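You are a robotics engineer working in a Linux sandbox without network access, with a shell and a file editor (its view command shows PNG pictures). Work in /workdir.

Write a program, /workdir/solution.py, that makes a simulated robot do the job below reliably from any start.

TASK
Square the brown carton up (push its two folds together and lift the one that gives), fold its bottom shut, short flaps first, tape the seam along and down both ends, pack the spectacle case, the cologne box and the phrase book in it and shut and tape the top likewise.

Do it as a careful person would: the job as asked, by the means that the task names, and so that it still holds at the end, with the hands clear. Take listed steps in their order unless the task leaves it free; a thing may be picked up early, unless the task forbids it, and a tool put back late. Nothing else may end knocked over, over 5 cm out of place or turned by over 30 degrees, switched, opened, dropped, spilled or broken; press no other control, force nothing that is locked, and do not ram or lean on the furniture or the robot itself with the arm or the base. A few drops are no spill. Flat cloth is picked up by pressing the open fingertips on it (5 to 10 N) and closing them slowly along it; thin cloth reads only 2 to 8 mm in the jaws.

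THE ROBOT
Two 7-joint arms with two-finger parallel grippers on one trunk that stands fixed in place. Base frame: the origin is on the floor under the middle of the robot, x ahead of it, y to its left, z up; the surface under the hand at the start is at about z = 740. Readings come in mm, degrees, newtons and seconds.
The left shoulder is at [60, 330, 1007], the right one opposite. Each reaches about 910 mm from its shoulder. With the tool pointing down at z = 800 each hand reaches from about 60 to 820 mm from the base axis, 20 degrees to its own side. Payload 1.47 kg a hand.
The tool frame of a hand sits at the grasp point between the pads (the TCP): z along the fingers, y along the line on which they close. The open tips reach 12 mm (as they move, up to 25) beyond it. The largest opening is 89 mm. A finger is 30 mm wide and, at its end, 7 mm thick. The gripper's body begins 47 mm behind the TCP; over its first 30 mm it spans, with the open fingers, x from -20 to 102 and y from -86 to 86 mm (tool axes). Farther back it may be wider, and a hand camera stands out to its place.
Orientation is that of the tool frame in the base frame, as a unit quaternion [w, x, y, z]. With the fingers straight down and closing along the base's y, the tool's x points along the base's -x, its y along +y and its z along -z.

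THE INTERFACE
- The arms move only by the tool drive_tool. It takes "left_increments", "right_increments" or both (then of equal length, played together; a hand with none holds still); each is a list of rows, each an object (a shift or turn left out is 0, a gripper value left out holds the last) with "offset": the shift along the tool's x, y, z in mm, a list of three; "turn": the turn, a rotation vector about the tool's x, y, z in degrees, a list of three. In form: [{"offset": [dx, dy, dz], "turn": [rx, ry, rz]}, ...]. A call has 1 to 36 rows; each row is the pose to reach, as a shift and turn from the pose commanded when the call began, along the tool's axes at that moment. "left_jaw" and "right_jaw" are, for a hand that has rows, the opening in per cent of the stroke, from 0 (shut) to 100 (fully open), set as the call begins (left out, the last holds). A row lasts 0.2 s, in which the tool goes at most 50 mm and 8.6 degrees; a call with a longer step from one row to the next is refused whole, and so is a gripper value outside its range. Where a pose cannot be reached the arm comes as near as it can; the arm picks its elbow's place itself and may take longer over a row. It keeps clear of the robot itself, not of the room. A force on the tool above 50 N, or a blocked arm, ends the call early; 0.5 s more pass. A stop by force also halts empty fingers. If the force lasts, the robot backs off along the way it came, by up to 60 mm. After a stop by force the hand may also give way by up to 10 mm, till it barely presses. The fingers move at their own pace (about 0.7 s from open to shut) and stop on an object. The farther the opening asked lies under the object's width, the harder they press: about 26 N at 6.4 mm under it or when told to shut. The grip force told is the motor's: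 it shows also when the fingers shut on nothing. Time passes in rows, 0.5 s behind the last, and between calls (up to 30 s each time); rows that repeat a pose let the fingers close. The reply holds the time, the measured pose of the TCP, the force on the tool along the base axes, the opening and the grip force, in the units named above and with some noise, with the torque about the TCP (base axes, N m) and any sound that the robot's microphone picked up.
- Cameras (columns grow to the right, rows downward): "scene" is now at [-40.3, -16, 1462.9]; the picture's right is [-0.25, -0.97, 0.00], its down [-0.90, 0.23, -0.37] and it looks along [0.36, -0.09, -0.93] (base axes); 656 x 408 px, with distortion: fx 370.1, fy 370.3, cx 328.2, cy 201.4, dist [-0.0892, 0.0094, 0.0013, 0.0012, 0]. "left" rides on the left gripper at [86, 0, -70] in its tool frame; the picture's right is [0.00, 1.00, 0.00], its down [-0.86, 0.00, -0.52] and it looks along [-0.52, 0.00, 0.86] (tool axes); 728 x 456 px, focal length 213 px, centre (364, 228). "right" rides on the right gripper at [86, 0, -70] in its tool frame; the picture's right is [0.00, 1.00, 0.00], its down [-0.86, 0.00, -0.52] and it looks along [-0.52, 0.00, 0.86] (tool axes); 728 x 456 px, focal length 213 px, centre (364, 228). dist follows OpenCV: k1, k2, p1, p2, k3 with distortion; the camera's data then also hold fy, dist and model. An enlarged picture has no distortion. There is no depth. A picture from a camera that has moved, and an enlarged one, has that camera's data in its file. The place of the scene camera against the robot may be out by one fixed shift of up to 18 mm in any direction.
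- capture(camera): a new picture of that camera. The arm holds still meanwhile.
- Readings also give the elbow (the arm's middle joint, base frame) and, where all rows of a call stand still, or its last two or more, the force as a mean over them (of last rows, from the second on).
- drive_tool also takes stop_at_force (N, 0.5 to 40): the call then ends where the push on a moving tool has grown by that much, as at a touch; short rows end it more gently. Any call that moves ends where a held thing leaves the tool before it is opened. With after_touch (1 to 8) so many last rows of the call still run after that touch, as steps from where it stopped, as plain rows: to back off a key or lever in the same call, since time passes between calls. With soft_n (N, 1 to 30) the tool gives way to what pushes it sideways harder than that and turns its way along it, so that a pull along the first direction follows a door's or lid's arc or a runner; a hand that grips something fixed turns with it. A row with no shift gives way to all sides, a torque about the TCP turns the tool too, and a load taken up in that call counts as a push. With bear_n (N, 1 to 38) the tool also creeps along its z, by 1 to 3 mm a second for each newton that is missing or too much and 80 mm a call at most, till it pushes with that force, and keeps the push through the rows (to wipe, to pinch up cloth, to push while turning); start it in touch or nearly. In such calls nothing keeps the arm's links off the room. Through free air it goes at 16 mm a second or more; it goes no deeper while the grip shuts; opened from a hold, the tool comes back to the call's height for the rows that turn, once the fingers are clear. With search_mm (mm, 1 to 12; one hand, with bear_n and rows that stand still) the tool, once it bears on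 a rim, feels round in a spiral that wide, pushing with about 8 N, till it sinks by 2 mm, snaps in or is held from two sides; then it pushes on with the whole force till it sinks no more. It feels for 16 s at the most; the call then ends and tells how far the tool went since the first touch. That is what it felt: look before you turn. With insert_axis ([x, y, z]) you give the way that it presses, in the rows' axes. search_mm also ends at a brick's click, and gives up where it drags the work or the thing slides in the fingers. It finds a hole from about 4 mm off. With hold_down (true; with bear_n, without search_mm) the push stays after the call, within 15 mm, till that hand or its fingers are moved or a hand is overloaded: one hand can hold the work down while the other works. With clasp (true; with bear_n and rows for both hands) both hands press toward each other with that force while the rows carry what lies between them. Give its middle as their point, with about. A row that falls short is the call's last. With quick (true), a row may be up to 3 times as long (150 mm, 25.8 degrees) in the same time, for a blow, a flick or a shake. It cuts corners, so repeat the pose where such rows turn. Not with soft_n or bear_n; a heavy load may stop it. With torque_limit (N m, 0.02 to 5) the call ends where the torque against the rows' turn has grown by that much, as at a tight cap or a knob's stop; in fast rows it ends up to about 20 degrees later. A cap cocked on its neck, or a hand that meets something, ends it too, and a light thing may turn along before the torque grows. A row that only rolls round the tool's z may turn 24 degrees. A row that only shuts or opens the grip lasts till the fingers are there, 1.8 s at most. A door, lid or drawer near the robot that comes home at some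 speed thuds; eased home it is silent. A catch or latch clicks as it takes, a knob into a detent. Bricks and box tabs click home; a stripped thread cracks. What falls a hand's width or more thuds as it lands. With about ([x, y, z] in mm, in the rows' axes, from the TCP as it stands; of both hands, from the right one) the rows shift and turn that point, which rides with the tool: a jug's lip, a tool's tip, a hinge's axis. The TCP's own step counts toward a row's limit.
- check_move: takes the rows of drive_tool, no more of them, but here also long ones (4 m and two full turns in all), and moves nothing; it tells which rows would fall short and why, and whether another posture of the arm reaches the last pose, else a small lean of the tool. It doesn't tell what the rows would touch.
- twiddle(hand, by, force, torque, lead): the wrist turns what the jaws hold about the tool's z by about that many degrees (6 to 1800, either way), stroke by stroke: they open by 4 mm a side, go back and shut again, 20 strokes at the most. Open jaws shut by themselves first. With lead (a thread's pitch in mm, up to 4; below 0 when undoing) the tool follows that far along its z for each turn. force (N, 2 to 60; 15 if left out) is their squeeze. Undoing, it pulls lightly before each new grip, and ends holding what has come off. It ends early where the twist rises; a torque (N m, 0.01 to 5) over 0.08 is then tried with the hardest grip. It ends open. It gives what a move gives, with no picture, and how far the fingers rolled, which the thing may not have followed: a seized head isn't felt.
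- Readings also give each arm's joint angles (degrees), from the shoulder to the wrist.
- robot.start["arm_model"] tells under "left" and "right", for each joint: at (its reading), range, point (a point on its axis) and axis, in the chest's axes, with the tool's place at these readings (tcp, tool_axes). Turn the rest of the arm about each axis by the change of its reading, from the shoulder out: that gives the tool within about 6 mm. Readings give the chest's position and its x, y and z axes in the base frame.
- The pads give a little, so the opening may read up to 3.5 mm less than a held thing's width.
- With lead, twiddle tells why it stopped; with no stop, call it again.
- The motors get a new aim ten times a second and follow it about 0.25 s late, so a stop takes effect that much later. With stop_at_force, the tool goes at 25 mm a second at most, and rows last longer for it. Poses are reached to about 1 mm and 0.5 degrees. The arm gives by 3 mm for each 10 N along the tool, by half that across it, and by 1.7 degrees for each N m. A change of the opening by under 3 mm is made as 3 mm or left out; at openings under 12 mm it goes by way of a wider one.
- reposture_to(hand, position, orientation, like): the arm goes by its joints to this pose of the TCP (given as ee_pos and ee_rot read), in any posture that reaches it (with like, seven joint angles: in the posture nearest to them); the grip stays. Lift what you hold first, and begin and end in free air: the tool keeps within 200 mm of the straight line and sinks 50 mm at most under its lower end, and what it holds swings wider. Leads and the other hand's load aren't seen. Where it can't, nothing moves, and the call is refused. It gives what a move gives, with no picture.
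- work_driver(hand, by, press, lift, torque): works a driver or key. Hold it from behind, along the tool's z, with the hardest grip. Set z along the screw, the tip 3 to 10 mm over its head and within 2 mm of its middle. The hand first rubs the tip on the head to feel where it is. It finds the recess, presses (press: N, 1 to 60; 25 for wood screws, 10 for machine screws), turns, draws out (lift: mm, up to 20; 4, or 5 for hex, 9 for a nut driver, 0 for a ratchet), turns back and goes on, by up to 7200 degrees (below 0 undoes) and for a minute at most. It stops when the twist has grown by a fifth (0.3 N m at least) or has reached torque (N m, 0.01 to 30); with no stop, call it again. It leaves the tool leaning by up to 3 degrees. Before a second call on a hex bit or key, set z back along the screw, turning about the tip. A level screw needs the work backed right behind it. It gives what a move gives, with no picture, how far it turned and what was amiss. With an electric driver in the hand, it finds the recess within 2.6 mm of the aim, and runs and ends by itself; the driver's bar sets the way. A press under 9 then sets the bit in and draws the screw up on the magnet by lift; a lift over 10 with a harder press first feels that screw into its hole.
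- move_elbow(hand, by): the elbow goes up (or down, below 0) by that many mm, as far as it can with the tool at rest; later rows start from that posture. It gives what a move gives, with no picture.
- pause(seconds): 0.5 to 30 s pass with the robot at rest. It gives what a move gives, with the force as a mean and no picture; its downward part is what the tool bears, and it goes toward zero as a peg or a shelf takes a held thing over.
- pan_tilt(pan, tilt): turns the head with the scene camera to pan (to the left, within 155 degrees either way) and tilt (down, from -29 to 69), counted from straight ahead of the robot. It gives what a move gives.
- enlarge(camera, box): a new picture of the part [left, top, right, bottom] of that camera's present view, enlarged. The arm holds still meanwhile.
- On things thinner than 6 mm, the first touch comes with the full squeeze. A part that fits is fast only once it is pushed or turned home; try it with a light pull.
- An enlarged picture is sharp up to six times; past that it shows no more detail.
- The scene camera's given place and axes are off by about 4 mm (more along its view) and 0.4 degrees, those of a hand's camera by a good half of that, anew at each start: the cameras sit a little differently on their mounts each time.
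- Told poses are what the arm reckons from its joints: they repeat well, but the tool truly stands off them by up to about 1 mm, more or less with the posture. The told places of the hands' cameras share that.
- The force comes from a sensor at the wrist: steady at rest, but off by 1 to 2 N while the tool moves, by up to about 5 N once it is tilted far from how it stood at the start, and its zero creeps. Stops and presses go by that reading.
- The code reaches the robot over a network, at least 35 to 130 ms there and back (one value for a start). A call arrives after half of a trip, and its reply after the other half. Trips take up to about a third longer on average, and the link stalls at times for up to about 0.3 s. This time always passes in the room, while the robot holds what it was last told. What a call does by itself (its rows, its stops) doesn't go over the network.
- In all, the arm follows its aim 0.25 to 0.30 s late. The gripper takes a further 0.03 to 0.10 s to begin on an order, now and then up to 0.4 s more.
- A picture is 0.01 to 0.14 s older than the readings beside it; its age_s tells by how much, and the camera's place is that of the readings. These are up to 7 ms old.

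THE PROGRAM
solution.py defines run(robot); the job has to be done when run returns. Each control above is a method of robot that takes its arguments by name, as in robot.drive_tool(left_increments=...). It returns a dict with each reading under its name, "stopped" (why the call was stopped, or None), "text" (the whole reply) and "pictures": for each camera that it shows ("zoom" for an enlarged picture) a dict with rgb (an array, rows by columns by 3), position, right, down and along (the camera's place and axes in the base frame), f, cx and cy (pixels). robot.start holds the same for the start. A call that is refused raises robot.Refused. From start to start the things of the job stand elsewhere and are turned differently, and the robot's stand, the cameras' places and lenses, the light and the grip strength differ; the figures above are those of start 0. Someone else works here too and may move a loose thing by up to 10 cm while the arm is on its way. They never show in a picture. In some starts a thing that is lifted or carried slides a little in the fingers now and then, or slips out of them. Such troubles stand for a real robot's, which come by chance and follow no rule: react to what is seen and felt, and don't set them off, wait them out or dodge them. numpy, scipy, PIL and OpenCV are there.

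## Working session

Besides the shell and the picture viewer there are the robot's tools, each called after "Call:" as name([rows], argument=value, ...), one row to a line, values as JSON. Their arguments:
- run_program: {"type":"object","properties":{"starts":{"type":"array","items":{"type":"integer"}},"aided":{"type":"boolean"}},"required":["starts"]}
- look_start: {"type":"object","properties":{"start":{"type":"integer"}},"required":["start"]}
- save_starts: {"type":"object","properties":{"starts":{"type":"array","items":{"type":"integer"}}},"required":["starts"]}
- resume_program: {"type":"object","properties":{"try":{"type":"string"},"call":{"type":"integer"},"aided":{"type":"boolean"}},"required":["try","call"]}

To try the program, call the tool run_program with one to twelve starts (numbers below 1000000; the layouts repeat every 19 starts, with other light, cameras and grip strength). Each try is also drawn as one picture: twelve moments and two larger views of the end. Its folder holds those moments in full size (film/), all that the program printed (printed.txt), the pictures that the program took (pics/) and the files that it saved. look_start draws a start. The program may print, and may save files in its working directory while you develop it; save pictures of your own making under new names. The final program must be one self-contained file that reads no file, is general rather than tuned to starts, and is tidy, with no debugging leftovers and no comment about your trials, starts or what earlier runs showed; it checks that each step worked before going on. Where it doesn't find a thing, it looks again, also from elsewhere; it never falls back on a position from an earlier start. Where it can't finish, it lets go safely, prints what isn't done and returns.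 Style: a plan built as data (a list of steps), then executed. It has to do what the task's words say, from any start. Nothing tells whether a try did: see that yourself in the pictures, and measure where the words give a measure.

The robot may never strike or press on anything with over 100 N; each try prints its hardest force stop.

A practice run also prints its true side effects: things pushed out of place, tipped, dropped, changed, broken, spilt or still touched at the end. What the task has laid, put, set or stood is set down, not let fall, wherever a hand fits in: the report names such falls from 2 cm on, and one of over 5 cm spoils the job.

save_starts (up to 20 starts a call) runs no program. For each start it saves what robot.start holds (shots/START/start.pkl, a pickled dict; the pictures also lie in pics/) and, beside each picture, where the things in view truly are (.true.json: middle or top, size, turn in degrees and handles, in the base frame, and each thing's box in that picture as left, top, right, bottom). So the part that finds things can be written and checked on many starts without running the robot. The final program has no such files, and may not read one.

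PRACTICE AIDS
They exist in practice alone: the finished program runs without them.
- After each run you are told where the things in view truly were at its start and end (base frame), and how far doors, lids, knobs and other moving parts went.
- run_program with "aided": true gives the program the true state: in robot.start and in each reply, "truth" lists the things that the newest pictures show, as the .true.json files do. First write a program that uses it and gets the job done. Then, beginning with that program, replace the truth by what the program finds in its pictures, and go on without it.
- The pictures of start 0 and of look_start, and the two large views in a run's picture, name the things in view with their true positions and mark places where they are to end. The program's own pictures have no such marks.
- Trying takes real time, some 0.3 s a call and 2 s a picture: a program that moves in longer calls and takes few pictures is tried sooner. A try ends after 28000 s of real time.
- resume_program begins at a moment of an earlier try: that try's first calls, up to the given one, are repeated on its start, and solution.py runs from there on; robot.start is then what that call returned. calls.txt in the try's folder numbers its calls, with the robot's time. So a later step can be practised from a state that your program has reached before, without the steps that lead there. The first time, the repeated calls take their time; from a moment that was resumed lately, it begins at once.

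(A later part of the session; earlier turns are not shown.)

Call:
run_program(starts=[181,182,183,184,185,186,187,188,189,190,191,192], aided=true)

```text
start 181: the program ran to its end; ended at 1030 s after 537 calls; force stops 0; side effects: none; picture: runs/092_start181/film.png
truly, at the start (base frame, mm): brown carton middle [456.0, -91.0, 742.0], turned -77.0 degrees; spectacle case middle [367.0, 142.0, 757.0], turned 104.0 degrees; brown carton inside top [415.0, -100.0, 813.0], turned -77.0 degrees; cologne box middle [497.0, 94.0, 758.0], turned 105.0 degrees; phrase book middle [633.0, 129.0, 753.0], turned 164.0 degrees; brown carton back bottom flap middle [405.0, -246.0, 751.0], turned to 0.0 degrees (shut 90.0, open 0.0); brown carton back wall middle [487.0, -228.0, 751.0], turned to 178.0 degrees (shut 90.0, open 0.0); brown carton front bottom flap middle [374.0, -110.0, 742.0], turned to 0.0 degrees (shut 90.0, open 0.0); brown carton left bottom flap middle [371.0, -74.0, 748.0], turned to 0.0 degrees (shut 90.0, open 0.0); brown carton back top flap middle [569.0, -210.0, 751.0], turned to 0.0 degrees (shut 90.0, open 0.0); brown carton left wall middle [449.0, -57.0, 748.0], turned to 2.0 degrees (shut 90.0, open 0.0); brown carton front top flap middle [538.0, -73.0, 742.0], turned to 0.0 degrees (shut 90.0, open 0.0); brown carton left top flap middle [527.0, -40.0, 748.0], turned to 0.0 degrees (shut 90.0, open 0.0); red tape gun middle [523.0, -539.0, 769.0], turned -14.0 degrees
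truly, at the end (base frame, mm): brown carton middle [467.0, -203.0, 790.0], turned -87.0 degrees; brown carton right top flap middle [397.0, -281.0, 834.0], turned to 90.0 degrees (shut 90.0, open 0.0); brown carton right wall middle [401.0, -316.0, 790.0], turned to 87.3 degrees (shut 90.0, open 0.0)
truly, parts that move: brown carton back bottom flap turns from 90 (shut) to 0 (open) degrees: 0 at the start, 0 to 90.5 on the way, 90.1 at the end; brown carton back wall turns from 90 (shut) to 0 (open) degrees: 178 at the start, 53 to 178 on the way, 92.7 at the end; brown carton front bottom flap turns from 90 (shut) to 0 (open) degrees: 0 at the start, 0 to 90.5 on the way, 90.1 at the end; brown carton left bottom flap turns from 90 (shut) to 0 (open) degrees: 0 at the start, 0 to 162.9 on the way, 89.8 at the end; brown carton back top flap turns from 90 (shut) to 0 (open) degrees: 0 at the start, -86.2 to 90.3 on the way, 90.3 at the end; brown carton left wall turns from 90 (shut) to 0 (open) degrees: 2 at the start, 2 to 127 on the way, 87.3 at the end; brown carton front top flap turns from 90 (shut) to 0 (open) degrees: 0 at the start, -86.4 to 90.3 on the way, 90.3 at the end; brown carton left top flap turns from 90 (shut) to 0 (open) degrees: 0 at the start, 0 to 102.7 on the way, 90 at the end

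start 182: the program ran to its end; ended at 1045 s after 562 calls; force stops 0; side effects: none; picture: runs/092_start182/film.png
truly, at the start (base frame, mm): spectacle case middle [409.0, 49.0, 757.0], turned 21.0 degrees; brown carton inside top [535.0, -175.0, 813.0], turned -104.0 degrees; cologne box middle [612.0, 78.0, 758.0], turned 24.0 degrees; phrase book middle [738.0, 97.0, 753.0], turned -7.0 degrees; brown carton back bottom flap middle [462.0, -301.0, 751.0], turned to 0.0 degrees (shut 90.0, open 0.0); brown carton front bottom flap middle [495.0, -165.0, 742.0], turned to 0.0 degrees (shut 90.0, open 0.0); brown carton back wall middle [543.0, -321.0, 751.0], turned to 178.0 degrees (shut 90.0, open 0.0); brown carton left bottom flap middle [507.0, -132.0, 748.0], turned to 0.0 degrees (shut 90.0, open 0.0); brown carton left wall middle [584.0, -151.0, 748.0], turned to 2.0 degrees (shut 90.0, open 0.0); brown carton back top flap middle [625.0, -341.0, 751.0], turned to 0.0 degrees (shut 90.0, open 0.0); brown carton front top flap middle [658.0, -205.0, 742.0], turned to 0.0 degrees (shut 90.0, open 0.0); brown carton left top flap middle [662.0, -170.0, 748.0], turned to 0.0 degrees (shut 90.0, open 0.0)
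truly, at the end (base frame, mm): brown carton middle [480.0, -205.0, 790.0], turned -88.0 degrees; brown carton right top flap middle [410.0, -282.0, 834.0], turned to 90.0 degrees (shut 90.0, open 0.0); brown carton right wall middle [413.0, -318.0, 790.0], turned to 87.3 degrees (shut 90.0, open 0.0)
truly, parts that move: brown carton back bottom flap turns from 90 (shut) to 0 (open) degrees: 0 at the start, 0 to 90.4 on the way, 90.1 at the end; brown carton front bottom flap turns from 90 (shut) to 0 (open) degrees: 0 at the start, 0 to 90.6 on the way, 90.1 at the end; brown carton back wall turns from 90 (shut) to 0 (open) degrees: 178 at the start, 52.8 to 178 on the way, 92.7 at the end; brown carton left bottom flap turns from 90 (shut) to 0 (open) degrees: 0 at the start, 0 to 165.4 on the way, 89.8 at the end; brown carton left wall turns from 90 (shut) to 0 (open) degrees: 2 at the start, 2 to 127.2 on the way, 87.3 at the end; brown carton back top flap turns from 90 (shut) to 0 (open) degrees: 0 at the start, -85.9 to 90.3 on the way, 90.3 at the end; brown carton front top flap turns from 90 (shut) to 0 (open) degrees: 0 at the start, -86.3 to 90.3 on the way, 90.3 at the end; brown carton left top flap turns from 90 (shut) to 0 (open) degrees: 0 at the start, 0 to 102.6 on the way, 90 at the end

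start 183: the program ran to its end; ended at 1274 s after 678 calls; force stops 0; side effects: none; picture: runs/092_start183/film.png
truly, at the start (base frame, mm): brown carton middle [496.0, -109.0, 742.0], turned -110.0 degrees; spectacle case middle [352.0, 152.0, 757.0], turned 177.0 degrees; brown carton inside top [456.0, -95.0, 813.0], turned -110.0 degrees; cologne box middle [543.0, 79.0, 758.0], turned -119.0 degrees; phrase book middle [685.0, 155.0, 753.0], turned 83.0 degrees; brown carton front bottom flap middle [417.0, -80.0, 742.0], turned to 0.0 degrees (shut 90.0, open 0.0); brown carton back wall middle [447.0, -241.0, 751.0], turned to 178.0 degrees (shut 90.0, open 0.0); brown carton back bottom flap middle [369.0, -212.0, 751.0], turned to 0.0 degrees (shut 90.0, open 0.0); brown carton left bottom flap middle [433.0, -49.0, 748.0], turned to 0.0 degrees (shut 90.0, open 0.0); brown carton left wall middle [508.0, -76.0, 748.0], turned to 2.0 degrees (shut 90.0, open 0.0); brown carton front top flap middle [574.0, -138.0, 742.0], turned to 0.0 degrees (shut 90.0, open 0.0); brown carton back top flap middle [526.0, -270.0, 751.0], turned to 0.0 degrees (shut 90.0, open 0.0); brown carton left top flap middle [583.0, -104.0, 748.0], turned to 0.0 degrees (shut 90.0, open 0.0); red tape gun middle [534.0, -479.0, 769.0], turned 34.0 degrees; carton leaflet middle [826.0, -128.0, 873.0], turned -89.0 degrees; grey paperback book middle [780.0, 420.0, 1055.0], turned -84.0 degrees
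truly, at the end (base frame, mm): brown carton middle [456.0, -205.0, 790.0], turned -88.0 degrees; brown carton right top flap middle [385.0, -281.0, 834.0], turned to 90.0 degrees (shut 90.0, open 0.0); brown carton right wall middle [388.0, -317.0, 790.0], turned to 87.3 degrees (shut 90.0, open 0.0)
truly, parts that move: brown carton front bottom flap turns from 90 (shut) to 0 (open) degrees: 0 at the start, 0 to 90.5 on the way, 90.1 at the end; brown carton back wall turns from 90 (shut) to 0 (open) degrees: 178 at the start, 53.2 to 178 on the way, 92.7 at the end; brown carton back bottom flap turns from 90 (shut) to 0 (open) degrees: 0 at the start, 0 to 90.5 on the way, 90.1 at the end; brown carton left bottom flap turns from 90 (shut) to 0 (open) degrees: 0 at the start, 0 to 163.1 on the way, 89.8 at the end; brown carton left wall turns from 90 (shut) to 0 (open) degrees: 2 at the start, 2 to 126.8 on the way, 87.3 at the end; brown carton front top flap turns from 90 (shut) to 0 (open) degrees: 0 at the start, -86.9 to 90.3 on the way, 90.3 at the end; brown carton back top flap turns from 90 (shut) to 0 (open) degrees: 0 at the start, -85.8 to 90.3 on the way, 90.3 at the end; brown carton left top flap turns from 90 (shut) to 0 (open) degrees: 0 at the start, 0 to 102.7 on the way, 90 at the end

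start 184: the program ran to its end; ended at 992 s after 537 calls; force stops 0; side effects: none; picture: runs/092_start184/film.png
truly, at the start (base frame, mm): brown carton middle [514.0, -129.0, 742.0], turned -87.0 degrees; spectacle case middle [381.0, 82.0, 757.0], turned -142.0 degrees; brown carton inside top [472.0, -132.0, 813.0], turned -87.0 degrees; cologne box middle [624.0, 48.0, 758.0], turned 109.0 degrees; phrase book middle [637.0, 174.0, 753.0], turned -96.0 degrees; brown carton back bottom flap middle [439.0, -274.0, 751.0], turned to 0.0 degrees (shut 90.0, open 0.0); brown carton front bottom flap middle [430.0, -134.0, 742.0], turned to 0.0 degrees (shut 90.0, open 0.0); brown carton back wall middle [522.0, -269.0, 751.0], turned to 178.0 degrees (shut 90.0, open 0.0); brown carton left bottom flap middle [432.0, -99.0, 748.0], turned to 0.0 degrees (shut 90.0, open 0.0); brown carton left wall middle [512.0, -94.0, 748.0], turned to 2.0 degrees (shut 90.0, open 0.0); brown carton back top flap middle [606.0, -264.0, 751.0], turned to 0.0 degrees (shut 90.0, open 0.0); brown carton front top flap middle [598.0, -124.0, 742.0], turned to 0.0 degrees (shut 90.0, open 0.0); brown carton left top flap middle [592.0, -89.0, 748.0], turned to 0.0 degrees (shut 90.0, open 0.0); red tape gun middle [488.0, -467.0, 769.0], turned -6.0 degrees; carton leaflet middle [767.0, -259.0, 873.0], turned -89.0 degrees; grey paperback book middle [780.0, 420.0, 1055.0], turned -84.0 degrees
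truly, at the end (base frame, mm): brown carton middle [460.0, -210.0, 790.0], turned -87.0 degrees; brown carton right top flap middle [390.0, -287.0, 834.0], turned to 90.0 degrees (shut 90.0, open 0.0); brown carton right wall middle [393.0, -323.0, 790.0], turned to 88.1 degrees (shut 90.0, open 0.0)
truly, parts that move: brown carton back bottom flap turns from 90 (shut) to 0 (open) degrees: 0 at the start, -1.4 to 90.5 on the way, 90.1 at the end; brown carton front bottom flap turns from 90 (shut) to 0 (open) degrees: 0 at the start, -0.9 to 90.6 on the way, 90.1 at the end; brown carton back wall turns from 90 (shut) to 0 (open) degrees: 178 at the start, 53.3 to 178 on the way, 91.9 at the end; brown carton left bottom flap turns from 90 (shut) to 0 (open) degrees: 0 at the start, 0 to 164.2 on the way, 89.8 at the end; brown carton left wall turns from 90 (shut) to 0 (open) degrees: 2 at the start, 2 to 126.7 on the way, 88.1 at the end; brown carton back top flap turns from 90 (shut) to 0 (open) degrees: 0 at the start, -85.8 to 90.3 on the way, 90.3 at the end; brown carton front top flap turns from 90 (shut) to 0 (open) degrees: 0 at the start, -87.2 to 90.3 on the way, 90.3 at the end; brown carton left top flap turns from 90 (shut) to 0 (open) degrees: 0 at the start, 0 to 102.6 on the way, 90 at the end

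start 185: the program ran to its end; ended at 999 s after 537 calls; force stops 0; side effects: none; picture: runs/092_start185/film.png
truly, at the start (base frame, mm): brown carton middle [507.0, -224.0, 742.0], turned -99.0 degrees; spectacle case middle [321.0, 55.0, 757.0], turned 101.0 degrees; brown carton inside top [466.0, -217.0, 813.0], turned -99.0 degrees; cologne box middle [466.0, 5.0, 758.0], turned -130.0 degrees; phrase book middle [619.0, 68.0, 753.0], turned 26.0 degrees; brown carton back bottom flap middle [403.0, -348.0, 751.0], turned to 0.0 degrees (shut 90.0, open 0.0); brown carton back wall middle [485.0, -362.0, 751.0], turned to 178.0 degrees (shut 90.0, open 0.0); brown carton front bottom flap middle [425.0, -210.0, 742.0], turned to 0.0 degrees (shut 90.0, open 0.0); brown carton left bottom flap middle [434.0, -176.0, 748.0], turned to 0.0 degrees (shut 90.0, open 0.0); brown carton left wall middle [513.0, -189.0, 748.0], turned to 2.0 degrees (shut 90.0, open 0.0); brown carton back top flap middle [568.0, -375.0, 751.0], turned to 0.0 degrees (shut 90.0, open 0.0); brown carton front top flap middle [590.0, -237.0, 742.0], turned to 0.0 degrees (shut 90.0, open 0.0); brown carton left top flap middle [592.0, -201.0, 748.0], turned to 0.0 degrees (shut 90.0, open 0.0); red tape gun middle [473.0, -552.0, 769.0], turned 2.0 degrees; grey paperback book middle [780.0, 320.0, 1055.0], turned -84.0 degrees; front half of the grey paperback book middle [780.0, 320.0, 1064.0], turned to -0.0 degrees (shut 0.0, open 180.0)
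truly, at the end (base frame, mm): brown carton middle [462.0, -218.0, 790.0], turned -87.0 degrees; brown carton right top flap middle [393.0, -296.0, 834.0], turned to 90.0 degrees (shut 90.0, open 0.0); brown carton right wall middle [396.0, -332.0, 790.0], turned to 87.3 degrees (shut 90.0, open 0.0); brown carton back top flap middle [355.0, -230.0, 838.0], turned to 90.3 degrees (shut 90.0, open 0.0); red tape gun middle [474.0, -552.0, 769.0], turned 3.0 degrees
truly, parts that move: brown carton back bottom flap turns from 90 (shut) to 0 (open) degrees: 0 at the start, 0 to 90.4 on the way, 90.1 at the end; brown carton back wall turns from 90 (shut) to 0 (open) degrees: 178 at the start, 53.1 to 178 on the way, 92.7 at the end; brown carton front bottom flap turns from 90 (shut) to 0 (open) degrees: 0 at the start, 0 to 90.5 on the way, 90.1 at the end; brown carton left bottom flap turns from 90 (shut) to 0 (open) degrees: 0 at the start, 0 to 163.2 on the way, 89.8 at the end; brown carton left wall turns from 90 (shut) to 0 (open) degrees: 2 at the start, 2 to 126.9 on the way, 87.3 at the end; brown carton back top flap turns from 90 (shut) to 0 (open) degrees: 0 at the start, -85.9 to 90.3 on the way, 90.3 at the end; brown carton front top flap turns from 90 (shut) to 0 (open) degrees: 0 at the start, -86.9 to 90.3 on the way, 90.3 at the end; brown carton left top flap turns from 90 (shut) to 0 (open) degrees: 0 at the start, 0 to 102.6 on the way, 90 at the end

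start 186: the program ran to its end; ended at 1037 s after 548 calls; force stops 0; side effects: none; picture: runs/092_start186/film.png
truly, at the start (base frame, mm): brown carton middle [554.0, -229.0, 742.0], turned -79.0 degrees; spectacle case middle [403.0, 137.0, 757.0], turned -162.0 degrees; brown carton inside top [513.0, -237.0, 813.0], turned -79.0 degrees; cologne box middle [417.0, -11.0, 758.0], turned -36.0 degrees; phrase book middle [560.0, -1.0, 753.0], turned -30.0 degrees; brown carton front bottom flap middle [472.0, -245.0, 742.0], turned to 0.0 degrees (shut 90.0, open 0.0); brown carton left bottom flap middle [469.0, -210.0, 748.0], turned to 0.0 degrees (shut 90.0, open 0.0); brown carton back bottom flap middle [499.0, -383.0, 751.0], turned to 0.0 degrees (shut 90.0, open 0.0); brown carton left wall middle [547.0, -195.0, 748.0], turned to 2.0 degrees (shut 90.0, open 0.0); brown carton back wall middle [581.0, -367.0, 751.0], turned to 178.0 degrees (shut 90.0, open 0.0); brown carton left top flap middle [626.0, -180.0, 748.0], turned to 0.0 degrees (shut 90.0, open 0.0); brown carton front top flap middle [637.0, -213.0, 742.0], turned to 0.0 degrees (shut 90.0, open 0.0); brown carton back top flap middle [663.0, -351.0, 751.0], turned to 0.0 degrees (shut 90.0, open 0.0); red tape gun middle [651.0, -542.0, 769.0], turned -7.0 degrees; carton leaflet middle [826.0, -193.0, 873.0], turned -92.0 degrees
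truly, at the end (base frame, mm): brown carton middle [476.0, -228.0, 790.0], turned -88.0 degrees; brown carton right top flap middle [406.0, -305.0, 834.0], turned to 90.0 degrees (shut 90.0, open 0.0); brown carton right wall middle [409.0, -340.0, 790.0], turned to 87.3 degrees (shut 90.0, open 0.0); brown carton back top flap middle [369.0, -238.0, 838.0], turned to 90.3 degrees (shut 90.0, open 0.0)
truly, parts that move: brown carton front bottom flap turns from 90 (shut) to 0 (open) degrees: 0 at the start, 0 to 90.5 on the way, 90.1 at the end; brown carton left bottom flap turns from 90 (shut) to 0 (open) degrees: 0 at the start, 0 to 162.7 on the way, 89.8 at the end; brown carton back bottom flap turns from 90 (shut) to 0 (open) degrees: 0 at the start, 0 to 90.6 on the way, 90.1 at the end; brown carton left wall turns from 90 (shut) to 0 (open) degrees: 2 at the start, 2 to 127.1 on the way, 87.3 at the end; brown carton back wall turns from 90 (shut) to 0 (open) degrees: 178 at the start, 52.9 to 178 on the way, 92.7 at the end; brown carton left top flap turns from 90 (shut) to 0 (open) degrees: 0 at the start, 0 to 102.7 on the way, 90 at the end; brown carton front top flap turns from 90 (shut) to 0 (open) degrees: 0 at the start, -87.1 to 90.3 on the way, 90.3 at the end; brown carton back top flap turns from 90 (shut) to 0 (open) degrees: 0 at the start, -86 to 90.3 on the way, 90.3 at the end

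start 187: the program ran to its end; ended at 574 s after 286 calls; force stops 0; side effects: none; picture: runs/092_start187/film.png
truly, at the start (base frame, mm): brown carton middle [481.0, -174.0, 742.0], turned -102.0 degrees; spectacle case middle [335.0, 131.0, 757.0], turned 141.0 degrees; brown carton inside top [440.0, -165.0, 813.0], turned -102.0 degrees; cologne box middle [535.0, 173.0, 758.0], turned 83.0 degrees; phrase book middle [505.0, 34.0, 753.0], turned 139.0 degrees; brown carton back wall middle [451.0, -311.0, 751.0], turned to 178.0 degrees (shut 90.0, open 0.0); brown carton back top flap middle [533.0, -329.0, 751.0], turned to 0.0 degrees (shut 90.0, open 0.0); brown carton back bottom flap middle [369.0, -293.0, 751.0], turned to 0.0 degrees (shut 90.0, open 0.0); brown carton front top flap middle [563.0, -192.0, 742.0], turned to 0.0 degrees (shut 90.0, open 0.0); red tape gun middle [483.0, -514.0, 769.0], turned -8.0 degrees; brown carton left wall middle [488.0, -140.0, 748.0], turned to 2.0 degrees (shut 90.0, open 0.0); brown carton left top flap middle [567.0, -157.0, 748.0], turned to 0.0 degrees (shut 90.0, open 0.0); brown carton front bottom flap middle [399.0, -157.0, 742.0], turned to 0.0 degrees (shut 90.0, open 0.0); brown carton left bottom flap middle [410.0, -123.0, 748.0], turned to 0.0 degrees (shut 90.0, open 0.0); carton leaflet middle [751.0, -118.0, 873.0], turned -83.0 degrees; front half of the grey paperback book middle [730.0, 370.0, 1064.0], turned to -0.0 degrees (shut 0.0, open 180.0)
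truly, at the end (base frame, mm): brown carton middle [316.0, -243.0, 859.0], turned -89.0 degrees; spectacle case middle [335.0, 131.0, 757.0], turned 141.0 degrees; brown carton inside top [388.0, -242.0, 901.0], turned -89.0 degrees; cologne box middle [535.0, 173.0, 758.0], turned 83.0 degrees; phrase book middle [505.0, 34.0, 753.0], turned 139.0 degrees; brown carton right bottom flap middle [390.0, -317.0, 900.0], turned to 95.8 degrees (shut 90.0, open 0.0); brown carton right wall middle [389.0, -353.0, 859.0], turned to 87.2 degrees (shut 90.0, open 0.0); red tape gun middle [371.0, -532.0, 767.0], turned -180.0 degrees; brown carton front bottom flap middle [352.0, -243.0, 907.0], turned to 90.5 degrees (shut 90.0, open 0.0); brown carton back bottom flap middle [424.0, -249.0, 907.0], turned to 90.5 degrees (shut 90.0, open 0.0); brown carton right top flap middle [389.0, -353.0, 779.0], turned to -0.0 degrees (shut 90.0, open 0.0)
truly, parts that move: brown carton back wall turns from 90 (shut) to 0 (open) degrees: 178 at the start, 52.8 to 178 on the way, 92.8 at the end; brown carton back top flap turns from 90 (shut) to 0 (open) degrees: 0 at the start, 0 to 1.6 on the way, 1.6 at the end; brown carton back bottom flap turns from 90 (shut) to 0 (open) degrees: 0 at the start, 0 to 90.5 on the way, 90.5 at the end; brown carton front top flap turns from 90 (shut) to 0 (open) degrees: 0 at the start, -1.5 to 0.8 on the way, -0.9 at the end; brown carton left wall turns from 90 (shut) to 0 (open) degrees: 2 at the start, 2 to 127.2 on the way, 87.2 at the end; brown carton left top flap turns from 90 (shut) to 0 (open) degrees: 0 at the start, 0 to 0 on the way, 0 at the end; brown carton front bottom flap turns from 90 (shut) to 0 (open) degrees: 0 at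 the start, 0 to 90.5 on the way, 90.5 at the end; brown carton left bottom flap turns from 90 (shut) to 0 (open) degrees: 0 at the start, 0 to 162.9 on the way, 97.7 at the end

start 188: the program ran to its end; ended at 988 s after 543 calls; force stops 0; side effects: none; picture: runs/092_start188/film.png
truly, at the start (base frame, mm): spectacle case middle [420.0, 186.0, 757.0], turned -179.0 degrees; brown carton inside top [486.0, -115.0, 813.0], turned -109.0 degrees; cologne box middle [443.0, 87.0, 758.0], turned -58.0 degrees; phrase book middle [656.0, 189.0, 753.0], turned 139.0 degrees; brown carton back bottom flap middle [402.0, -234.0, 751.0], turned to 0.0 degrees (shut 90.0, open 0.0); brown carton back wall middle [481.0, -261.0, 751.0], turned to 178.0 degrees (shut 90.0, open 0.0); brown carton front bottom flap middle [447.0, -102.0, 742.0], turned to 0.0 degrees (shut 90.0, open 0.0); brown carton left bottom flap middle [462.0, -70.0, 748.0], turned to 0.0 degrees (shut 90.0, open 0.0); brown carton back top flap middle [561.0, -288.0, 751.0], turned to 0.0 degrees (shut 90.0, open 0.0); brown carton left wall middle [538.0, -95.0, 748.0], turned to 2.0 degrees (shut 90.0, open 0.0); brown carton front top flap middle [606.0, -156.0, 742.0], turned to 0.0 degrees (shut 90.0, open 0.0); brown carton left top flap middle [613.0, -121.0, 748.0], turned to 0.0 degrees (shut 90.0, open 0.0); carton leaflet middle [797.0, -156.0, 873.0], turned -100.0 degrees; red tape gun middle [546.0, -530.0, 769.0], turned -14.0 degrees
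truly, at the end (base frame, mm): brown carton middle [469.0, -204.0, 790.0], turned -87.0 degrees; brown carton right top flap middle [400.0, -283.0, 834.0], turned to 90.0 degrees (shut 90.0, open 0.0); brown carton right wall middle [403.0, -318.0, 790.0], turned to 87.3 degrees (shut 90.0, open 0.0)
truly, parts that move: brown carton back bottom flap turns from 90 (shut) to 0 (open) degrees: 0 at the start, 0 to 90.4 on the way, 90.1 at the end; brown carton back wall turns from 90 (shut) to 0 (open) degrees: 178 at the start, 52.9 to 178 on the way, 92.7 at the end; brown carton front bottom flap turns from 90 (shut) to 0 (open) degrees: 0 at the start, 0 to 90.6 on the way, 90 at the end; brown carton left bottom flap turns from 90 (shut) to 0 (open) degrees: 0 at the start, 0 to 166.3 on the way, 89.8 at the end; brown carton back top flap turns from 90 (shut) to 0 (open) degrees: 0 at the start, -86.5 to 90.3 on the way, 90.3 at the end; brown carton left wall turns from 90 (shut) to 0 (open) degrees: 2 at the start, 2 to 127.1 on the way, 87.3 at the end; brown carton front top flap turns from 90 (shut) to 0 (open) degrees: 0 at the start, -86.9 to 90.3 on the way, 90.3 at the end; brown carton left top flap turns from 90 (shut) to 0 (open) degrees: 0 at the start, 0 to 102.6 on the way, 90 at the end

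start 189: the program ran to its end; ended at 1050 s after 571 calls; force stops 0; side effects: none; picture: runs/092_start189/film.png
truly, at the start (base frame, mm): brown carton middle [339.0, -163.0, 742.0], turned -81.0 degrees; spectacle case middle [340.0, 138.0, 757.0], turned 8.0 degrees; brown carton inside top [297.0, -169.0, 813.0], turned -81.0 degrees; cologne box middle [351.0, 33.0, 758.0], turned -78.0 degrees; phrase book middle [655.0, 81.0, 753.0], turned 138.0 degrees; brown carton back top flap middle [443.0, -288.0, 751.0], turned to 0.0 degrees (shut 90.0, open 0.0); brown carton back wall middle [360.0, -301.0, 751.0], turned to 178.0 degrees (shut 90.0, open 0.0); carton leaflet middle [650.0, -222.0, 873.0], turned -100.0 degrees; red tape gun middle [515.0, -580.0, 769.0], turned 11.0 degrees; brown carton left top flap middle [412.0, -116.0, 748.0], turned to 0.0 degrees (shut 90.0, open 0.0); brown carton back bottom flap middle [277.0, -314.0, 751.0], turned to 0.0 degrees (shut 90.0, open 0.0); brown carton front top flap middle [421.0, -150.0, 742.0], turned to 0.0 degrees (shut 90.0, open 0.0); brown carton left wall middle [333.0, -128.0, 748.0], turned to 2.0 degrees (shut 90.0, open 0.0); brown carton left bottom flap middle [254.0, -140.0, 748.0], turned to 0.0 degrees (shut 90.0, open 0.0); brown carton front bottom flap middle [256.0, -176.0, 742.0], turned to 0.0 degrees (shut 90.0, open 0.0); grey paperback book middle [730.0, 370.0, 1055.0], turned -84.0 degrees
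truly, at the end (base frame, mm): brown carton middle [446.0, -209.0, 790.0], turned -88.0 degrees; brown carton right top flap middle [376.0, -286.0, 834.0], turned to 90.0 degrees (shut 90.0, open 0.0); brown carton right wall middle [378.0, -321.0, 790.0], turned to 87.3 degrees (shut 90.0, open 0.0); brown carton back top flap middle [339.0, -219.0, 838.0], turned to 90.3 degrees (shut 90.0, open 0.0)
truly, parts that move: brown carton back top flap turns from 90 (shut) to 0 (open) degrees: 0 at the start, -86.3 to 90.3 on the way, 90.3 at the end; brown carton back wall turns from 90 (shut) to 0 (open) degrees: 178 at the start, 53.2 to 178 on the way, 92.7 at the end; brown carton left top flap turns from 90 (shut) to 0 (open) degrees: 0 at the start, 0 to 102.7 on the way, 90 at the end; brown carton back bottom flap turns from 90 (shut) to 0 (open) degrees: 0 at the start, 0 to 90.5 on the way, 90.1 at the end; brown carton front top flap turns from 90 (shut) to 0 (open) degrees: 0 at the start, -87.5 to 90.3 on the way, 90.3 at the end; brown carton left wall turns from 90 (shut) to 0 (open) degrees: 2 at the start, 2 to 126.8 on the way, 87.3 at the end; brown carton left bottom flap turns from 90 (shut) to 0 (open) degrees: 0 at the start, 0 to 162.9 on the way, 89.8 at the end; brown carton front bottom flap turns from 90 (shut) to 0 (open) degrees: 0 at the start, 0 to 90.5 on the way, 90.1 at the end

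start 190: the program ran to its end; ended at 1017 s after 540 calls; force stops 0; side effects: none; picture: runs/092_start190/film.png
truly, at the start (base frame, mm): brown carton middle [457.0, -149.0, 742.0], turned -78.0 degrees; spectacle case middle [381.0, 153.0, 757.0], turned 11.0 degrees; brown carton inside top [416.0, -158.0, 813.0], turned -78.0 degrees; cologne box middle [289.0, 31.0, 758.0], turned 62.0 degrees; phrase book middle [539.0, 101.0, 753.0], turned 25.0 degrees; brown carton back bottom flap middle [403.0, -303.0, 751.0], turned to 0.0 degrees (shut 90.0, open 0.0); grey paperback book middle [730.0, 370.0, 1055.0], turned -84.0 degrees; brown carton front bottom flap middle [375.0, -166.0, 742.0], turned to 0.0 degrees (shut 90.0, open 0.0); brown carton back wall middle [485.0, -286.0, 751.0], turned to 178.0 degrees (shut 90.0, open 0.0); front half of the grey paperback book middle [730.0, 370.0, 1064.0], turned to -0.0 degrees (shut 0.0, open 180.0); brown carton left bottom flap middle [372.0, -131.0, 748.0], turned to 0.0 degrees (shut 90.0, open 0.0); brown carton left wall middle [450.0, -115.0, 748.0], turned to 2.0 degrees (shut 90.0, open 0.0); brown carton back top flap middle [568.0, -269.0, 751.0], turned to 0.0 degrees (shut 90.0, open 0.0); brown carton front top flap middle [539.0, -132.0, 742.0], turned to 0.0 degrees (shut 90.0, open 0.0); brown carton left top flap middle [528.0, -99.0, 748.0], turned to 0.0 degrees (shut 90.0, open 0.0); carton leaflet middle [762.0, -163.0, 873.0], turned -89.0 degrees
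truly, at the end (base frame, mm): brown carton middle [469.0, -212.0, 790.0], turned -88.0 degrees; brown carton right top flap middle [399.0, -289.0, 834.0], turned to 90.0 degrees (shut 90.0, open 0.0); brown carton right wall middle [402.0, -324.0, 790.0], turned to 87.3 degrees (shut 90.0, open 0.0); red tape gun middle [461.0, -556.0, 769.0], turned -14.0 degrees
truly, parts that move: brown carton back bottom flap turns from 90 (shut) to 0 (open) degrees: 0 at the start, 0 to 90.5 on the way, 90.1 at the end; brown carton front bottom flap turns from 90 (shut) to 0 (open) degrees: 0 at the start, 0 to 90.5 on the way, 90.1 at the end; brown carton back wall turns from 90 (shut) to 0 (open) degrees: 178 at the start, 52.7 to 178 on the way, 92.7 at the end; front half of the grey paperback book turns from 0 (shut) to 180 (open) degrees: -0 at the start, -0 to -0 on the way, -0 at the end; brown carton left bottom flap turns from 90 (shut) to 0 (open) degrees: 0 at the start, 0 to 162.3 on the way, 89.8 at the end; brown carton left wall turns from 90 (shut) to 0 (open) degrees: 2 at the start, 2 to 127.3 on the way, 87.3 at the end; brown carton back top flap turns from 90 (shut) to 0 (open) degrees: 0 at the start, -85.6 to 90.3 on the way, 90.3 at the end; brown carton front top flap turns from 90 (shut) to 0 (open) degrees: 0 at the start, -86.8 to 90.3 on the way, 90.3 at the end

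start 191: the program ran to its end; ended at 1337 s after 729 calls; force stops 0; side effects: none; picture: runs/092_start191/film.png
truly, at the start (base frame, mm): brown carton middle [390.0, -40.0, 742.0], turned -90.0 degrees; spectacle case middle [370.0, 235.0, 757.0], turned -2.0 degrees; brown carton inside top [348.0, -40.0, 813.0], turned -90.0 degrees; cologne box middle [584.0, 142.0, 758.0], turned -100.0 degrees; phrase book middle [579.0, 252.0, 753.0], turned -113.0 degrees; brown carton back top flap middle [474.0, -180.0, 751.0], turned to 0.0 degrees (shut 90.0, open 0.0); carton leaflet middle [759.0, -110.0, 873.0], turned -90.0 degrees; brown carton back wall middle [390.0, -180.0, 751.0], turned to 178.0 degrees (shut 90.0, open 0.0); brown carton front top flap middle [474.0, -40.0, 742.0], turned to 0.0 degrees (shut 90.0, open 0.0); red tape gun middle [464.0, -446.0, 769.0], turned 10.0 degrees; brown carton left top flap middle [470.0, -5.0, 748.0], turned to 0.0 degrees (shut 90.0, open 0.0); grey paperback book middle [730.0, 470.0, 1055.0], turned -84.0 degrees; front half of the grey paperback book middle [730.0, 470.0, 1064.0], turned to -0.0 degrees (shut 0.0, open 180.0); cover of the grey paperback book middle [730.0, 470.0, 1069.0], turned to -0.0 degrees (shut 0.0, open 180.0); brown carton back bottom flap middle [306.0, -180.0, 751.0], turned to 0.0 degrees (shut 90.0, open 0.0); brown carton left wall middle [390.0, -5.0, 748.0], turned to 2.0 degrees (shut 90.0, open 0.0)
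truly, at the end (base frame, mm): brown carton middle [471.0, -202.0, 790.0], turned -88.0 degrees; brown carton right top flap middle [400.0, -278.0, 834.0], turned to 90.0 degrees (shut 90.0, open 0.0); brown carton right wall middle [403.0, -314.0, 790.0], turned to 87.3 degrees (shut 90.0, open 0.0)
truly, parts that move: brown carton back top flap turns from 90 (shut) to 0 (open) degrees: 0 at the start, -86.6 to 90.3 on the way, 90.3 at the end; brown carton back wall turns from 90 (shut) to 0 (open) degrees: 178 at the start, 53.2 to 178 on the way, 92.7 at the end; brown carton front top flap turns from 90 (shut) to 0 (open) degrees: 0 at the start, -87.2 to 90.3 on the way, 90.3 at the end; brown carton left top flap turns from 90 (shut) to 0 (open) degrees: 0 at the start, 0 to 102.7 on the way, 90 at the end; front half of the grey paperback book turns from 0 (shut) to 180 (open) degrees: -0 at the start, -0 to -0 on the way, -0 at the end; cover of the grey paperback book turns from 0 (shut) to 180 (open) degrees: -0 at the start, -0 to -0 on the way, -0 at the end; brown carton back bottom flap turns from 90 (shut) to 0 (open) degrees: 0 at the start, -0.5 to 90.5 on the way, 90 at the end; brown carton left wall turns from 90 (shut) to 0 (open) degrees: 2 at the start, 2 to 126.8 on the way, 87.3 at the end

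start 192: the program ran to its end; ended at 1095 s after 594 calls; force stops 0; side effects: none; picture: runs/092_start192/film.png
truly, at the start (base frame, mm): brown carton middle [458.0, -249.0, 742.0], turned -92.0 degrees; spectacle case middle [412.0, 34.0, 757.0], turned -180.0 degrees; brown carton inside top [416.0, -247.0, 813.0], turned -92.0 degrees; cologne box middle [402.0, -61.0, 758.0], turned -86.0 degrees; phrase book middle [602.0, 9.0, 753.0], turned 153.0 degrees; brown carton back bottom flap middle [368.0, -385.0, 751.0], turned to 0.0 degrees (shut 90.0, open 0.0); brown carton back wall middle [452.0, -388.0, 751.0], turned to 178.0 degrees (shut 90.0, open 0.0); brown carton front bottom flap middle [374.0, -245.0, 742.0], turned to 0.0 degrees (shut 90.0, open 0.0); brown carton back top flap middle [536.0, -392.0, 751.0], turned to 0.0 degrees (shut 90.0, open 0.0); brown carton left bottom flap middle [379.0, -210.0, 748.0], turned to 0.0 degrees (shut 90.0, open 0.0); brown carton left wall middle [459.0, -213.0, 748.0], turned to 2.0 degrees (shut 90.0, open 0.0); brown carton front top flap middle [541.0, -252.0, 742.0], turned to 0.0 degrees (shut 90.0, open 0.0); brown carton left top flap middle [539.0, -217.0, 748.0], turned to 0.0 degrees (shut 90.0, open 0.0); grey paperback book middle [780.0, 270.0, 1055.0], turned -84.0 degrees; red tape gun middle [587.0, -620.0, 769.0], turned -5.0 degrees
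truly, at the end (base frame, mm): brown carton middle [462.0, -251.0, 790.0], turned -88.0 degrees; brown carton right top flap middle [392.0, -328.0, 834.0], turned to 90.0 degrees (shut 90.0, open 0.0); brown carton right wall middle [394.0, -363.0, 790.0], turned to 87.9 degrees (shut 90.0, open 0.0); brown carton back top flap middle [354.0, -260.0, 838.0], turned to 90.3 degrees (shut 90.0, open 0.0); brown carton back wall middle [319.0, -262.0, 790.0], turned to 92.1 degrees (shut 90.0, open 0.0)
truly, parts that move: brown carton back bottom flap turns from 90 (shut) to 0 (open) degrees: 0 at the start, 0 to 90.6 on the way, 90.1 at the end; brown carton back wall turns from 90 (shut) to 0 (open) degrees: 178 at the start, 52.6 to 178 on the way, 92.1 at the end; brown carton front bottom flap turns from 90 (shut) to 0 (open) degrees: 0 at the start, 0 to 90.6 on the way, 90.1 at the end; brown carton back top flap turns from 90 (shut) to 0 (open) degrees: 0 at the start, -85.7 to 90.3 on the way, 90.3 at the end; brown carton left bottom flap turns from 90 (shut) to 0 (open) degrees: 0 at the start, 0 to 163 on the way, 89.8 at the end; brown carton left wall turns from 90 (shut) to 0 (open) degrees: 2 at the start, 2 to 127.4 on the way, 87.9 at the end; brown carton front top flap turns from 90 (shut) to 0 (open) degrees: 0 at the start, -87 to 90.3 on the way, 90.3 at the end; brown carton left top flap turns from 90 (shut) to 0 (open) degrees: 0 at the start, 0 to 102.6 on the way, 90 at the end
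```

```bash
cd /workdir; dev/m 92 92 n=5 | cut -c1-150; sed -n '/== 4 /,$p' runs/092_start187/log.txt | cut -c1-190 | grep -v "see spec\|see colo\|see phra\|its belly\|its back\|its roll\| q \[\|misfit 1.00\|misfit 0.[4-9]" | head -40
```

```text
##### 092_start181 step 15 rr|r|||r|rrrrrrr|r|rr|s rr|r|||r|rrrrrrr|r|rr|s

##### 092_start182 step 15 rr|r|||r|rrrrrrr|r|rr|s rrr|r|||r|rrrrrrr|r|rrr|s
 [0] see cologne box [s] at [638. 76.1] -65.1 bend -0 misfit 0.02 moved 359 err [26. -1.9] 0.9
 [11] pack fault 34.37
##### 092_start183 step 15 rr|r|||r|rrrrrrr|r|rr|s |||rrr|r|||r|rrrrrrr|r|rrr|s
 [4] at lay_strip:1563 follow:1194 move:406 play:364 check_load:394 call 215
 [4] Could not tape the bottom: the tape gun slipped out of the fingers.
 [4] see tape gun [s] at [ 379.3 -681.7] -160.2 bend 3 misfit 0.34 moved 386
 [4] see overturned tape gun [s] at [ 463.1 -823.9] -139.6 bend 0 misfit 0.03 moved 441
 [4] see tape gun on its belly [s] at [ 592.2 -478.1] 60.9 bend 0 misfit 0.37 moved 95
 ... 28 more
##### 092_start184 step 15 rr|r|||r|rrrrrr|r|rr|s rr|r|||r|rrrrrrr|r|rr|s
 [0] see cologne box [s] at [649.7 60.2] 17.8 bend -0 misfit 0.02 moved 352 err [25.7 12.2] -1.2
##### 092_start185 step 15 rrr|r|||r|rrrrrrr|r|rrr|s rrr|r|||r|rrrrrrr|r|rr|s

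##### 092_start186 step 15 rr|r|||r|rrrrrrr|r|rrr|s rrr|r|||r|rrrrrrr|r|rr|s

##### 092_start187 step 4 rrr|r|||r|rrrrrrr|r|rr|s
 [4] inhand tape gun [23. -1.3 81.2] -29.3 misfit 0.03 true centre [ 31.9 -15.9 138.3]
 [4] 225 >> the right wrist leant on something, up to 4 N
 [4] 225 >> stopped in row 7 (right hand): the arm was blocked (arm near the robot's body)
 [4] at put_back:1511 lower_load:1501 shift:413 move:406 play:371 call 225
 [4] Could not tape the bottom: stopped in row 7 (right hand): the arm was blocked (arm near the robot's body)
 ... 27 more
##### 092_start188 step 15 rrr|r|||r|rrrrrrr|r|rr|s rr|r|||r|rrrrrrr|r|rr|s
 [0] see spectacle case [l] at [417.4 185.4] -3.9 bend -0 misfit 0.10 moved 17 err [-2.6 -0.6] -4.9
 [11] inhand phrase book [-5.5 1. 4.4] -0.4 misfit 1.00 true centre [-21.6 -0.2 16.7]
##### 092_start189 step 15 rrr|r|||r|rrrrrr|r|rrr|s rrr|r|||r|rrrrrrr|r|rrr|s
 [0] see spectacle case [l] at [345.3 145.8] 11.2 bend 0 misfit 0.08 moved 10 err [5.3 7.8] 3.2
 [11] pack fault 6627.
##### 092_start190 step 15 rr|r|||r|rrrrrrr|r|rr|s rr|r|||r|rrrrrrr|r|rrr|s

##### 092_start191 step 15 rrr|r|||r|rrrrrrr|r|rr|s rrr|r|||r|rrrrrrr|r|rr|s
 [0] see cologne box [s] at [612.8 131.4] -6.8 bend 0 misfit 0.02 moved 396 err [ 28.8 -10.6] 3.2
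 [0] see spectacle case [l] at [366.6 248.3] -21.4 bend 3 misfit 1.00 moved 32 err [-3.4 13.3] -19.4
 [2] 108 >> right hand out of reach, approached as far as the arm can: row 1 (row 1: the arm would meet the robot's body; short by 10.0
 [2] 109 >> right hand out of reach, approached as far as the arm can: row 3 (row 3: the arm would meet the robot's body; short by 4.0 
 [2] at roll:1320 shift:413 move:406 play:371 call 109
 ... 26 more
##### 092_start192 step 15 rrr|r|||r|rrrrrrr|r|rrr|s rr|r|||r|rrrrrrr|r|rrsr|s
 [0] see tape gun [s] at [252.8 123.3] 169.2 bend 1 misfit 0.32 moved 405
 [0] see tape gun [s] at [262. 111.3] 167.8 bend 0 misfit 0.30 moved 919
 [0] see tape gun [s] at [267.6 118.3] 166.0 bend -1 misfit 0.32 moved 923
 [0] see tape gun [s] at [258.6 110. ] 170.4 bend -0 misfit 0.32 moved 920
 [9] see spectacle case [l] at [421.4 35.4] 0.2 bend 10 misfit 0.10 moved 8 err [9.4 1.4] 0.2
 ... 1 more
== 4 tape the bottom call 142 t 279
   see tape gun [r] at [ 617.5 -582.2] -8.2 bend 0 misfit 0.02 moved 13 err [1.7 1.8] -0.2
   inhand tape gun [ 1.9 -1.2 -4.8] 0.1 misfit 0.03 true centre [ 36.1 -17.   39.5]
   see bottom folded [lr] at [ 383.1 -257.9] -0.3 bend 4 misfit 0.04 moved 4 err [ 0.1 -2.9] 0.7
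   inhand tape gun [ 2.  -2.4 -5.1] -1.6 misfit 0.03 true centre [ 35.3 -17.8  40.9]
   190 >> heard: rip, rip
lift -1
   199 >> heard: rip, rip, rip, rip, rip, rip
   heard rrr|r|||r|rrrrrrr|r|rr|s
   inhand tape gun [23.  -1.3 81.2] -29.3 misfit 0.03 true centre [ 31.9 -15.9 138.3]
   225 >> the right wrist leant on something, up to 4 N
   225 >> stopped in row 7 (right hand): the arm was blocked (arm near the robot's body); the commanded pose is now the measured one
   at ['put_back:1511', 'lower_load:1501', 'shift:413', 'move:406', 'play:371'] call 225
Could not tape the bottom: stopped in row 7 (right hand): the arm was blocked (arm near the robot's body); the commanded pose is now the measured one.
   226 REFUSED reposture_to was refused: it found no way there; nothing moved
   inhand tape gun [24.5 -1.5 76.4] -29.8 misfit 0.03 true centre [ 32.4 -16.3 133.5]
   234 >> right hand out of reach, approached as far as the arm can: row 2 (row 2: the arm would meet the robot's body; short by 13.0 mm and 0.0 degrees)
   at ['recover:1713', 'put_back:1511', 'lower_load:1500', 'move:406', 'play:371'] call 234
Could not tape the bottom: a pose is out of reach.
   235 REFUSED reposture_to was refused: it found no way there; nothing moved
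   inhand tape gun [26.9 -2.5 70.4] -28.8 misfit 0.03 true centre [ 36.8 -17.2 125.5]
seated at 118.73694411224744
   inhand tape gun [-8.8 -2.8 73.9] -65.8 misfit 0.03 true centre [-34.7 -19.6 125.9]
   246 >> right hand out of reach, approached as far as the arm can: row 3 (row 3: the arm would meet the robot's body; short by 1.0 mm and 6.0 degrees)
   at ['recover:1713', 'put_back:1513', 'lower_load:1499', 'move:406', 'play:371'] call 246
Could not tape the bottom: a pose is out of reach.
   247 REFUSED reposture_to was refused: it found no way there; nothing moved
   inhand tape gun [25.6 -1.6 66. ] -34.1 misfit 0.03 true centre [ 30.8 -16.9 121.2]
   255 >> right hand out of reach, approached as far as the arm can: row 1 (row 1: the arm would meet the robot's body; short by 10.0 mm and 0.0 degrees)
   at ['recover:1713', 'put_back:1511', 'lower_load:1500', 'move:406', 'play:371'] call 255
Could not tape the bottom: a pose is out of reach.
   256 REFUSED reposture_to was refused: it found no way there; nothing moved
   inhand tape gun [33.8 -1.9 51. ] -36.1 misfit 0.04 true centre [ 36.2 -17.2 110.6]
   264 >> right hand out of reach, approached as far as the arm can: row 6 (row 6: the arm would meet the robot's body; short by 11.0 mm and 0.0 degrees)
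   at ['recover:1713', 'put_back:1511', 'lower_load:1500', 'move:406', 'play:371'] call 264
Could not tape the bottom: a pose is out of reach.
   265 >> right hand out of reach, approached as far as the arm can: row 2 (row 2: the arm would meet the robot's body; short by 28.0 mm and 0.0 degrees)
   266 REFUSED reposture_to was refused: it found no way there; nothing moved
   271 >> stopped in row 7 (right hand): the held thing left the tool; the commanded pose is now the measured one
   at ['recover:1713', 'put_back:1510', 'enter:1125', 'move:406', 'play:364', 'check_load:394'] call 271
```

```bash
cd /workdir; cat runs/0{5,6,7,9}[0-9]_*/log.txt | grep "inhand tape gun \[" | sed 's/.*gun \[\(.*\)\] \(.*\) misfit \([0-9.]*\).*/\1 \2 \3/' | awk '{d=sqrt($1*$1+$3*$3); if ((d>14||$4<-9||$4>9)&&$5<0.25) print int(d), int($4)}' | sort -k2 -n | awk '{printf "%s/%s ",$1,$2}'; echo; sed -n '/def load_in_hand/,$p' src/4_eyes.py; sed -n '/== 2 /,/== 4 /p' runs/092_start191/log.txt | cut -c1-170 | grep -v "see spec\|see colo\|see phra\|see tape" | head -40; grep "Could not" runs/092_start1{83,91}/log.txt | cut -c1-150
```

```text
74/-65 61/-36 70/-34 80/-29 84/-29 75/-28 73/-27 11/-15 11/-12 12/-11 9/-11 11/-10 9/-10 8/-9 9/-9 
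    def load_in_hand(self):
        """The load's pose in the tool's frame, or None."""
        load = self.hands.load
        if not load.grip.firm:
            return None
        tool = self.hands.pose(load.hand)
        sighting = find_in_hand(load.name, self.view(load.hand), tool, load.grip.tool)
        return tool.inverse() @ sighting.pose if sighting.misfit < ROUGH_FIT else None

    def watch_load(self):
        """Notes how far the load has slid, and gives that as a distance and an angle."""
        load, seen = self.hands.load, self.load_in_hand()
        if seen:
            load.slid = load.first_seen @ seen.inverse()
        return STILL.gap(load.slid)
== 2 stand it bottom up call 89 t 150
   91 l q [ 93 -65 -42 150 -71  38 -16] fault 0.40
   92 r q [  25  -65  -52  136    5   66 -124] like [  54 -101  -49  134  -35   78  -87] fault 1.06
   see tube [lr] at [ 390.4 -118.1] -0.2 bend 5 misfit 0.03 moved 3 err [-1.1  0.9] -0.2
   108 >> right hand out of reach, approached as far as the arm can: row 1 (row 1: the arm would meet the robot's body; short by 10.0 mm and 0.0 degrees)
   109 >> right hand out of reach, approached as far as the arm can: row 3 (row 3: the arm would meet the robot's body; short by 4.0 mm and 0.0 degrees)
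   at ['roll:1320', 'shift:413', 'move:406', 'play:371'] call 109
Could not stand it bottom up: a pose is out of reach.
   111 >> right hand out of reach, approached as far as the arm can: row 2 (row 2: the arm would meet the robot's body; short by 37.0 mm and 0.0 degrees)
   113 l q [ 38 -67 -35 118 -37 118   3] fault 0.15
   117 r q [-29 -39 -13 123  -8  95 -40] fault 0.13
   see tube [s] at [ 385.9 -131.6] -0.5 bend 8 misfit 0.02 moved 89
   123 l q [ 37 -24 -11 121  25  69 109] fault 0.15
   124 r q [-30 -12  -6 105  24 105  55] fault 0.10
   see tube [lr] at [ 390.9 -129.3] 0.8 bend 7 misfit 0.03 moved 5 err [-0.1 -1.8] -0.2
   see upended [lr] at [385.4 -90.4] 91.3 bend -24 misfit 0.22 moved 41 err [-5.6 37.1] 90.3
   131 l q [ 95 -63 -43 149 -72  37 -15] fault 0.39
   132 r q [  23  -66  -51  137    4   66 -123] like [  53 -103  -48  135  -35   79  -86] fault 1.19
   see tube [lr] at [ 389.9 -126.1] 0.1 bend 8 misfit 0.03 moved 7 err [-1.1  1.4] -0.9
   144 >> right hand out of reach, approached as far as the arm can: row 1 (row 1: the arm would meet the robot's body; short by 5.0 mm and 0.0 degrees)
   at ['roll:1315', 'carry_carton:1213', 'move:406', 'play:371'] call 146
Could not stand it bottom up: a pose is out of reach.
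   148 l q [ 26 -60 -35 120 -32 111  -6] fault 0.15
   152 r q [-28 -39 -13 122  -8  96 -39] fault 0.13
   see tube [s] at [ 388.5 -138.3] -0.2 bend 8 misfit 0.02 moved 92
   158 l q [ 25 -23  -1 121  30  70 106] fault 0.14
   159 r q [-30 -11  -7 104  24 105  55] fault 0.10
   see tube [lr] at [ 393.4 -136.4] 0.8 bend 7 misfit 0.03 moved 5 err [-0.6 -1.9] -0.2
   see upended [lr] at [ 395.3 -122.4] 2.4 bend -5 misfit 0.21 moved 17 err [ 1.3 12.1] 1.4
   166 l q [100 -65 -44 148 -76  42 -11] fault 0.37
   167 r q [  24  -65  -51  137    5   66 -124] like [  53 -102  -48  134  -35   78  -87] fault 0.92
   see tube [lr] at [ 392.3 -133. ] 0.4 bend 7 misfit 0.03 moved 7 err [-1.7  1.5] -0.6
   184 l q [ 61 -19 -21 118  19  60 123] fault 0.21
   185 r q [-15 -13 -19 106  21 104  57] fault 0.20
   see tube [lr] at [ 363.3 -240.2] -22.8 bend 7 misfit 0.26 moved 20 err [-20.2  -9.2] -21.8
   see upended [lr] at [ 382.6 -230.8] -1.8 bend 9 misfit 0.05 moved 3 err [-0.9  0.2] -0.8
   peek  wall 89 89 B 0 0 0 0 T 0 0 ? 0 [312, -230, 859] -91 90
== 3 fold the bottom shut call 191 t 357
   193 l q [ 59 -10 -17 104  10  74 128] fault 0.04
   194 r q [-18 -20 -10 110  11  97  64] fault 0.03
runs/092_start183/log.txt:Could not tape the bottom: the tape gun slipped out of the fingers.
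runs/092_start183/log.txt:Could not leave the tape gun in its place: the tape gun slipped out of the fingers.
runs/092_start183/log.txt:Could not tape the top: the tape gun slipped out of the fingers.
runs/092_start183/log.txt:Could not tape the top: the tape gun slipped out of the fingers.
runs/092_start191/log.txt:Could not stand it bottom up: a pose is out of reach.
runs/092_start191/log.txt:Could not stand it bottom up: a pose is out of reach.
runs/092_start191/log.txt:Could not pack the cologne box: the cologne box slipped out of the fingers.
runs/092_start191/log.txt:Could not tape the top: the tape gun slipped out of the fingers.
```

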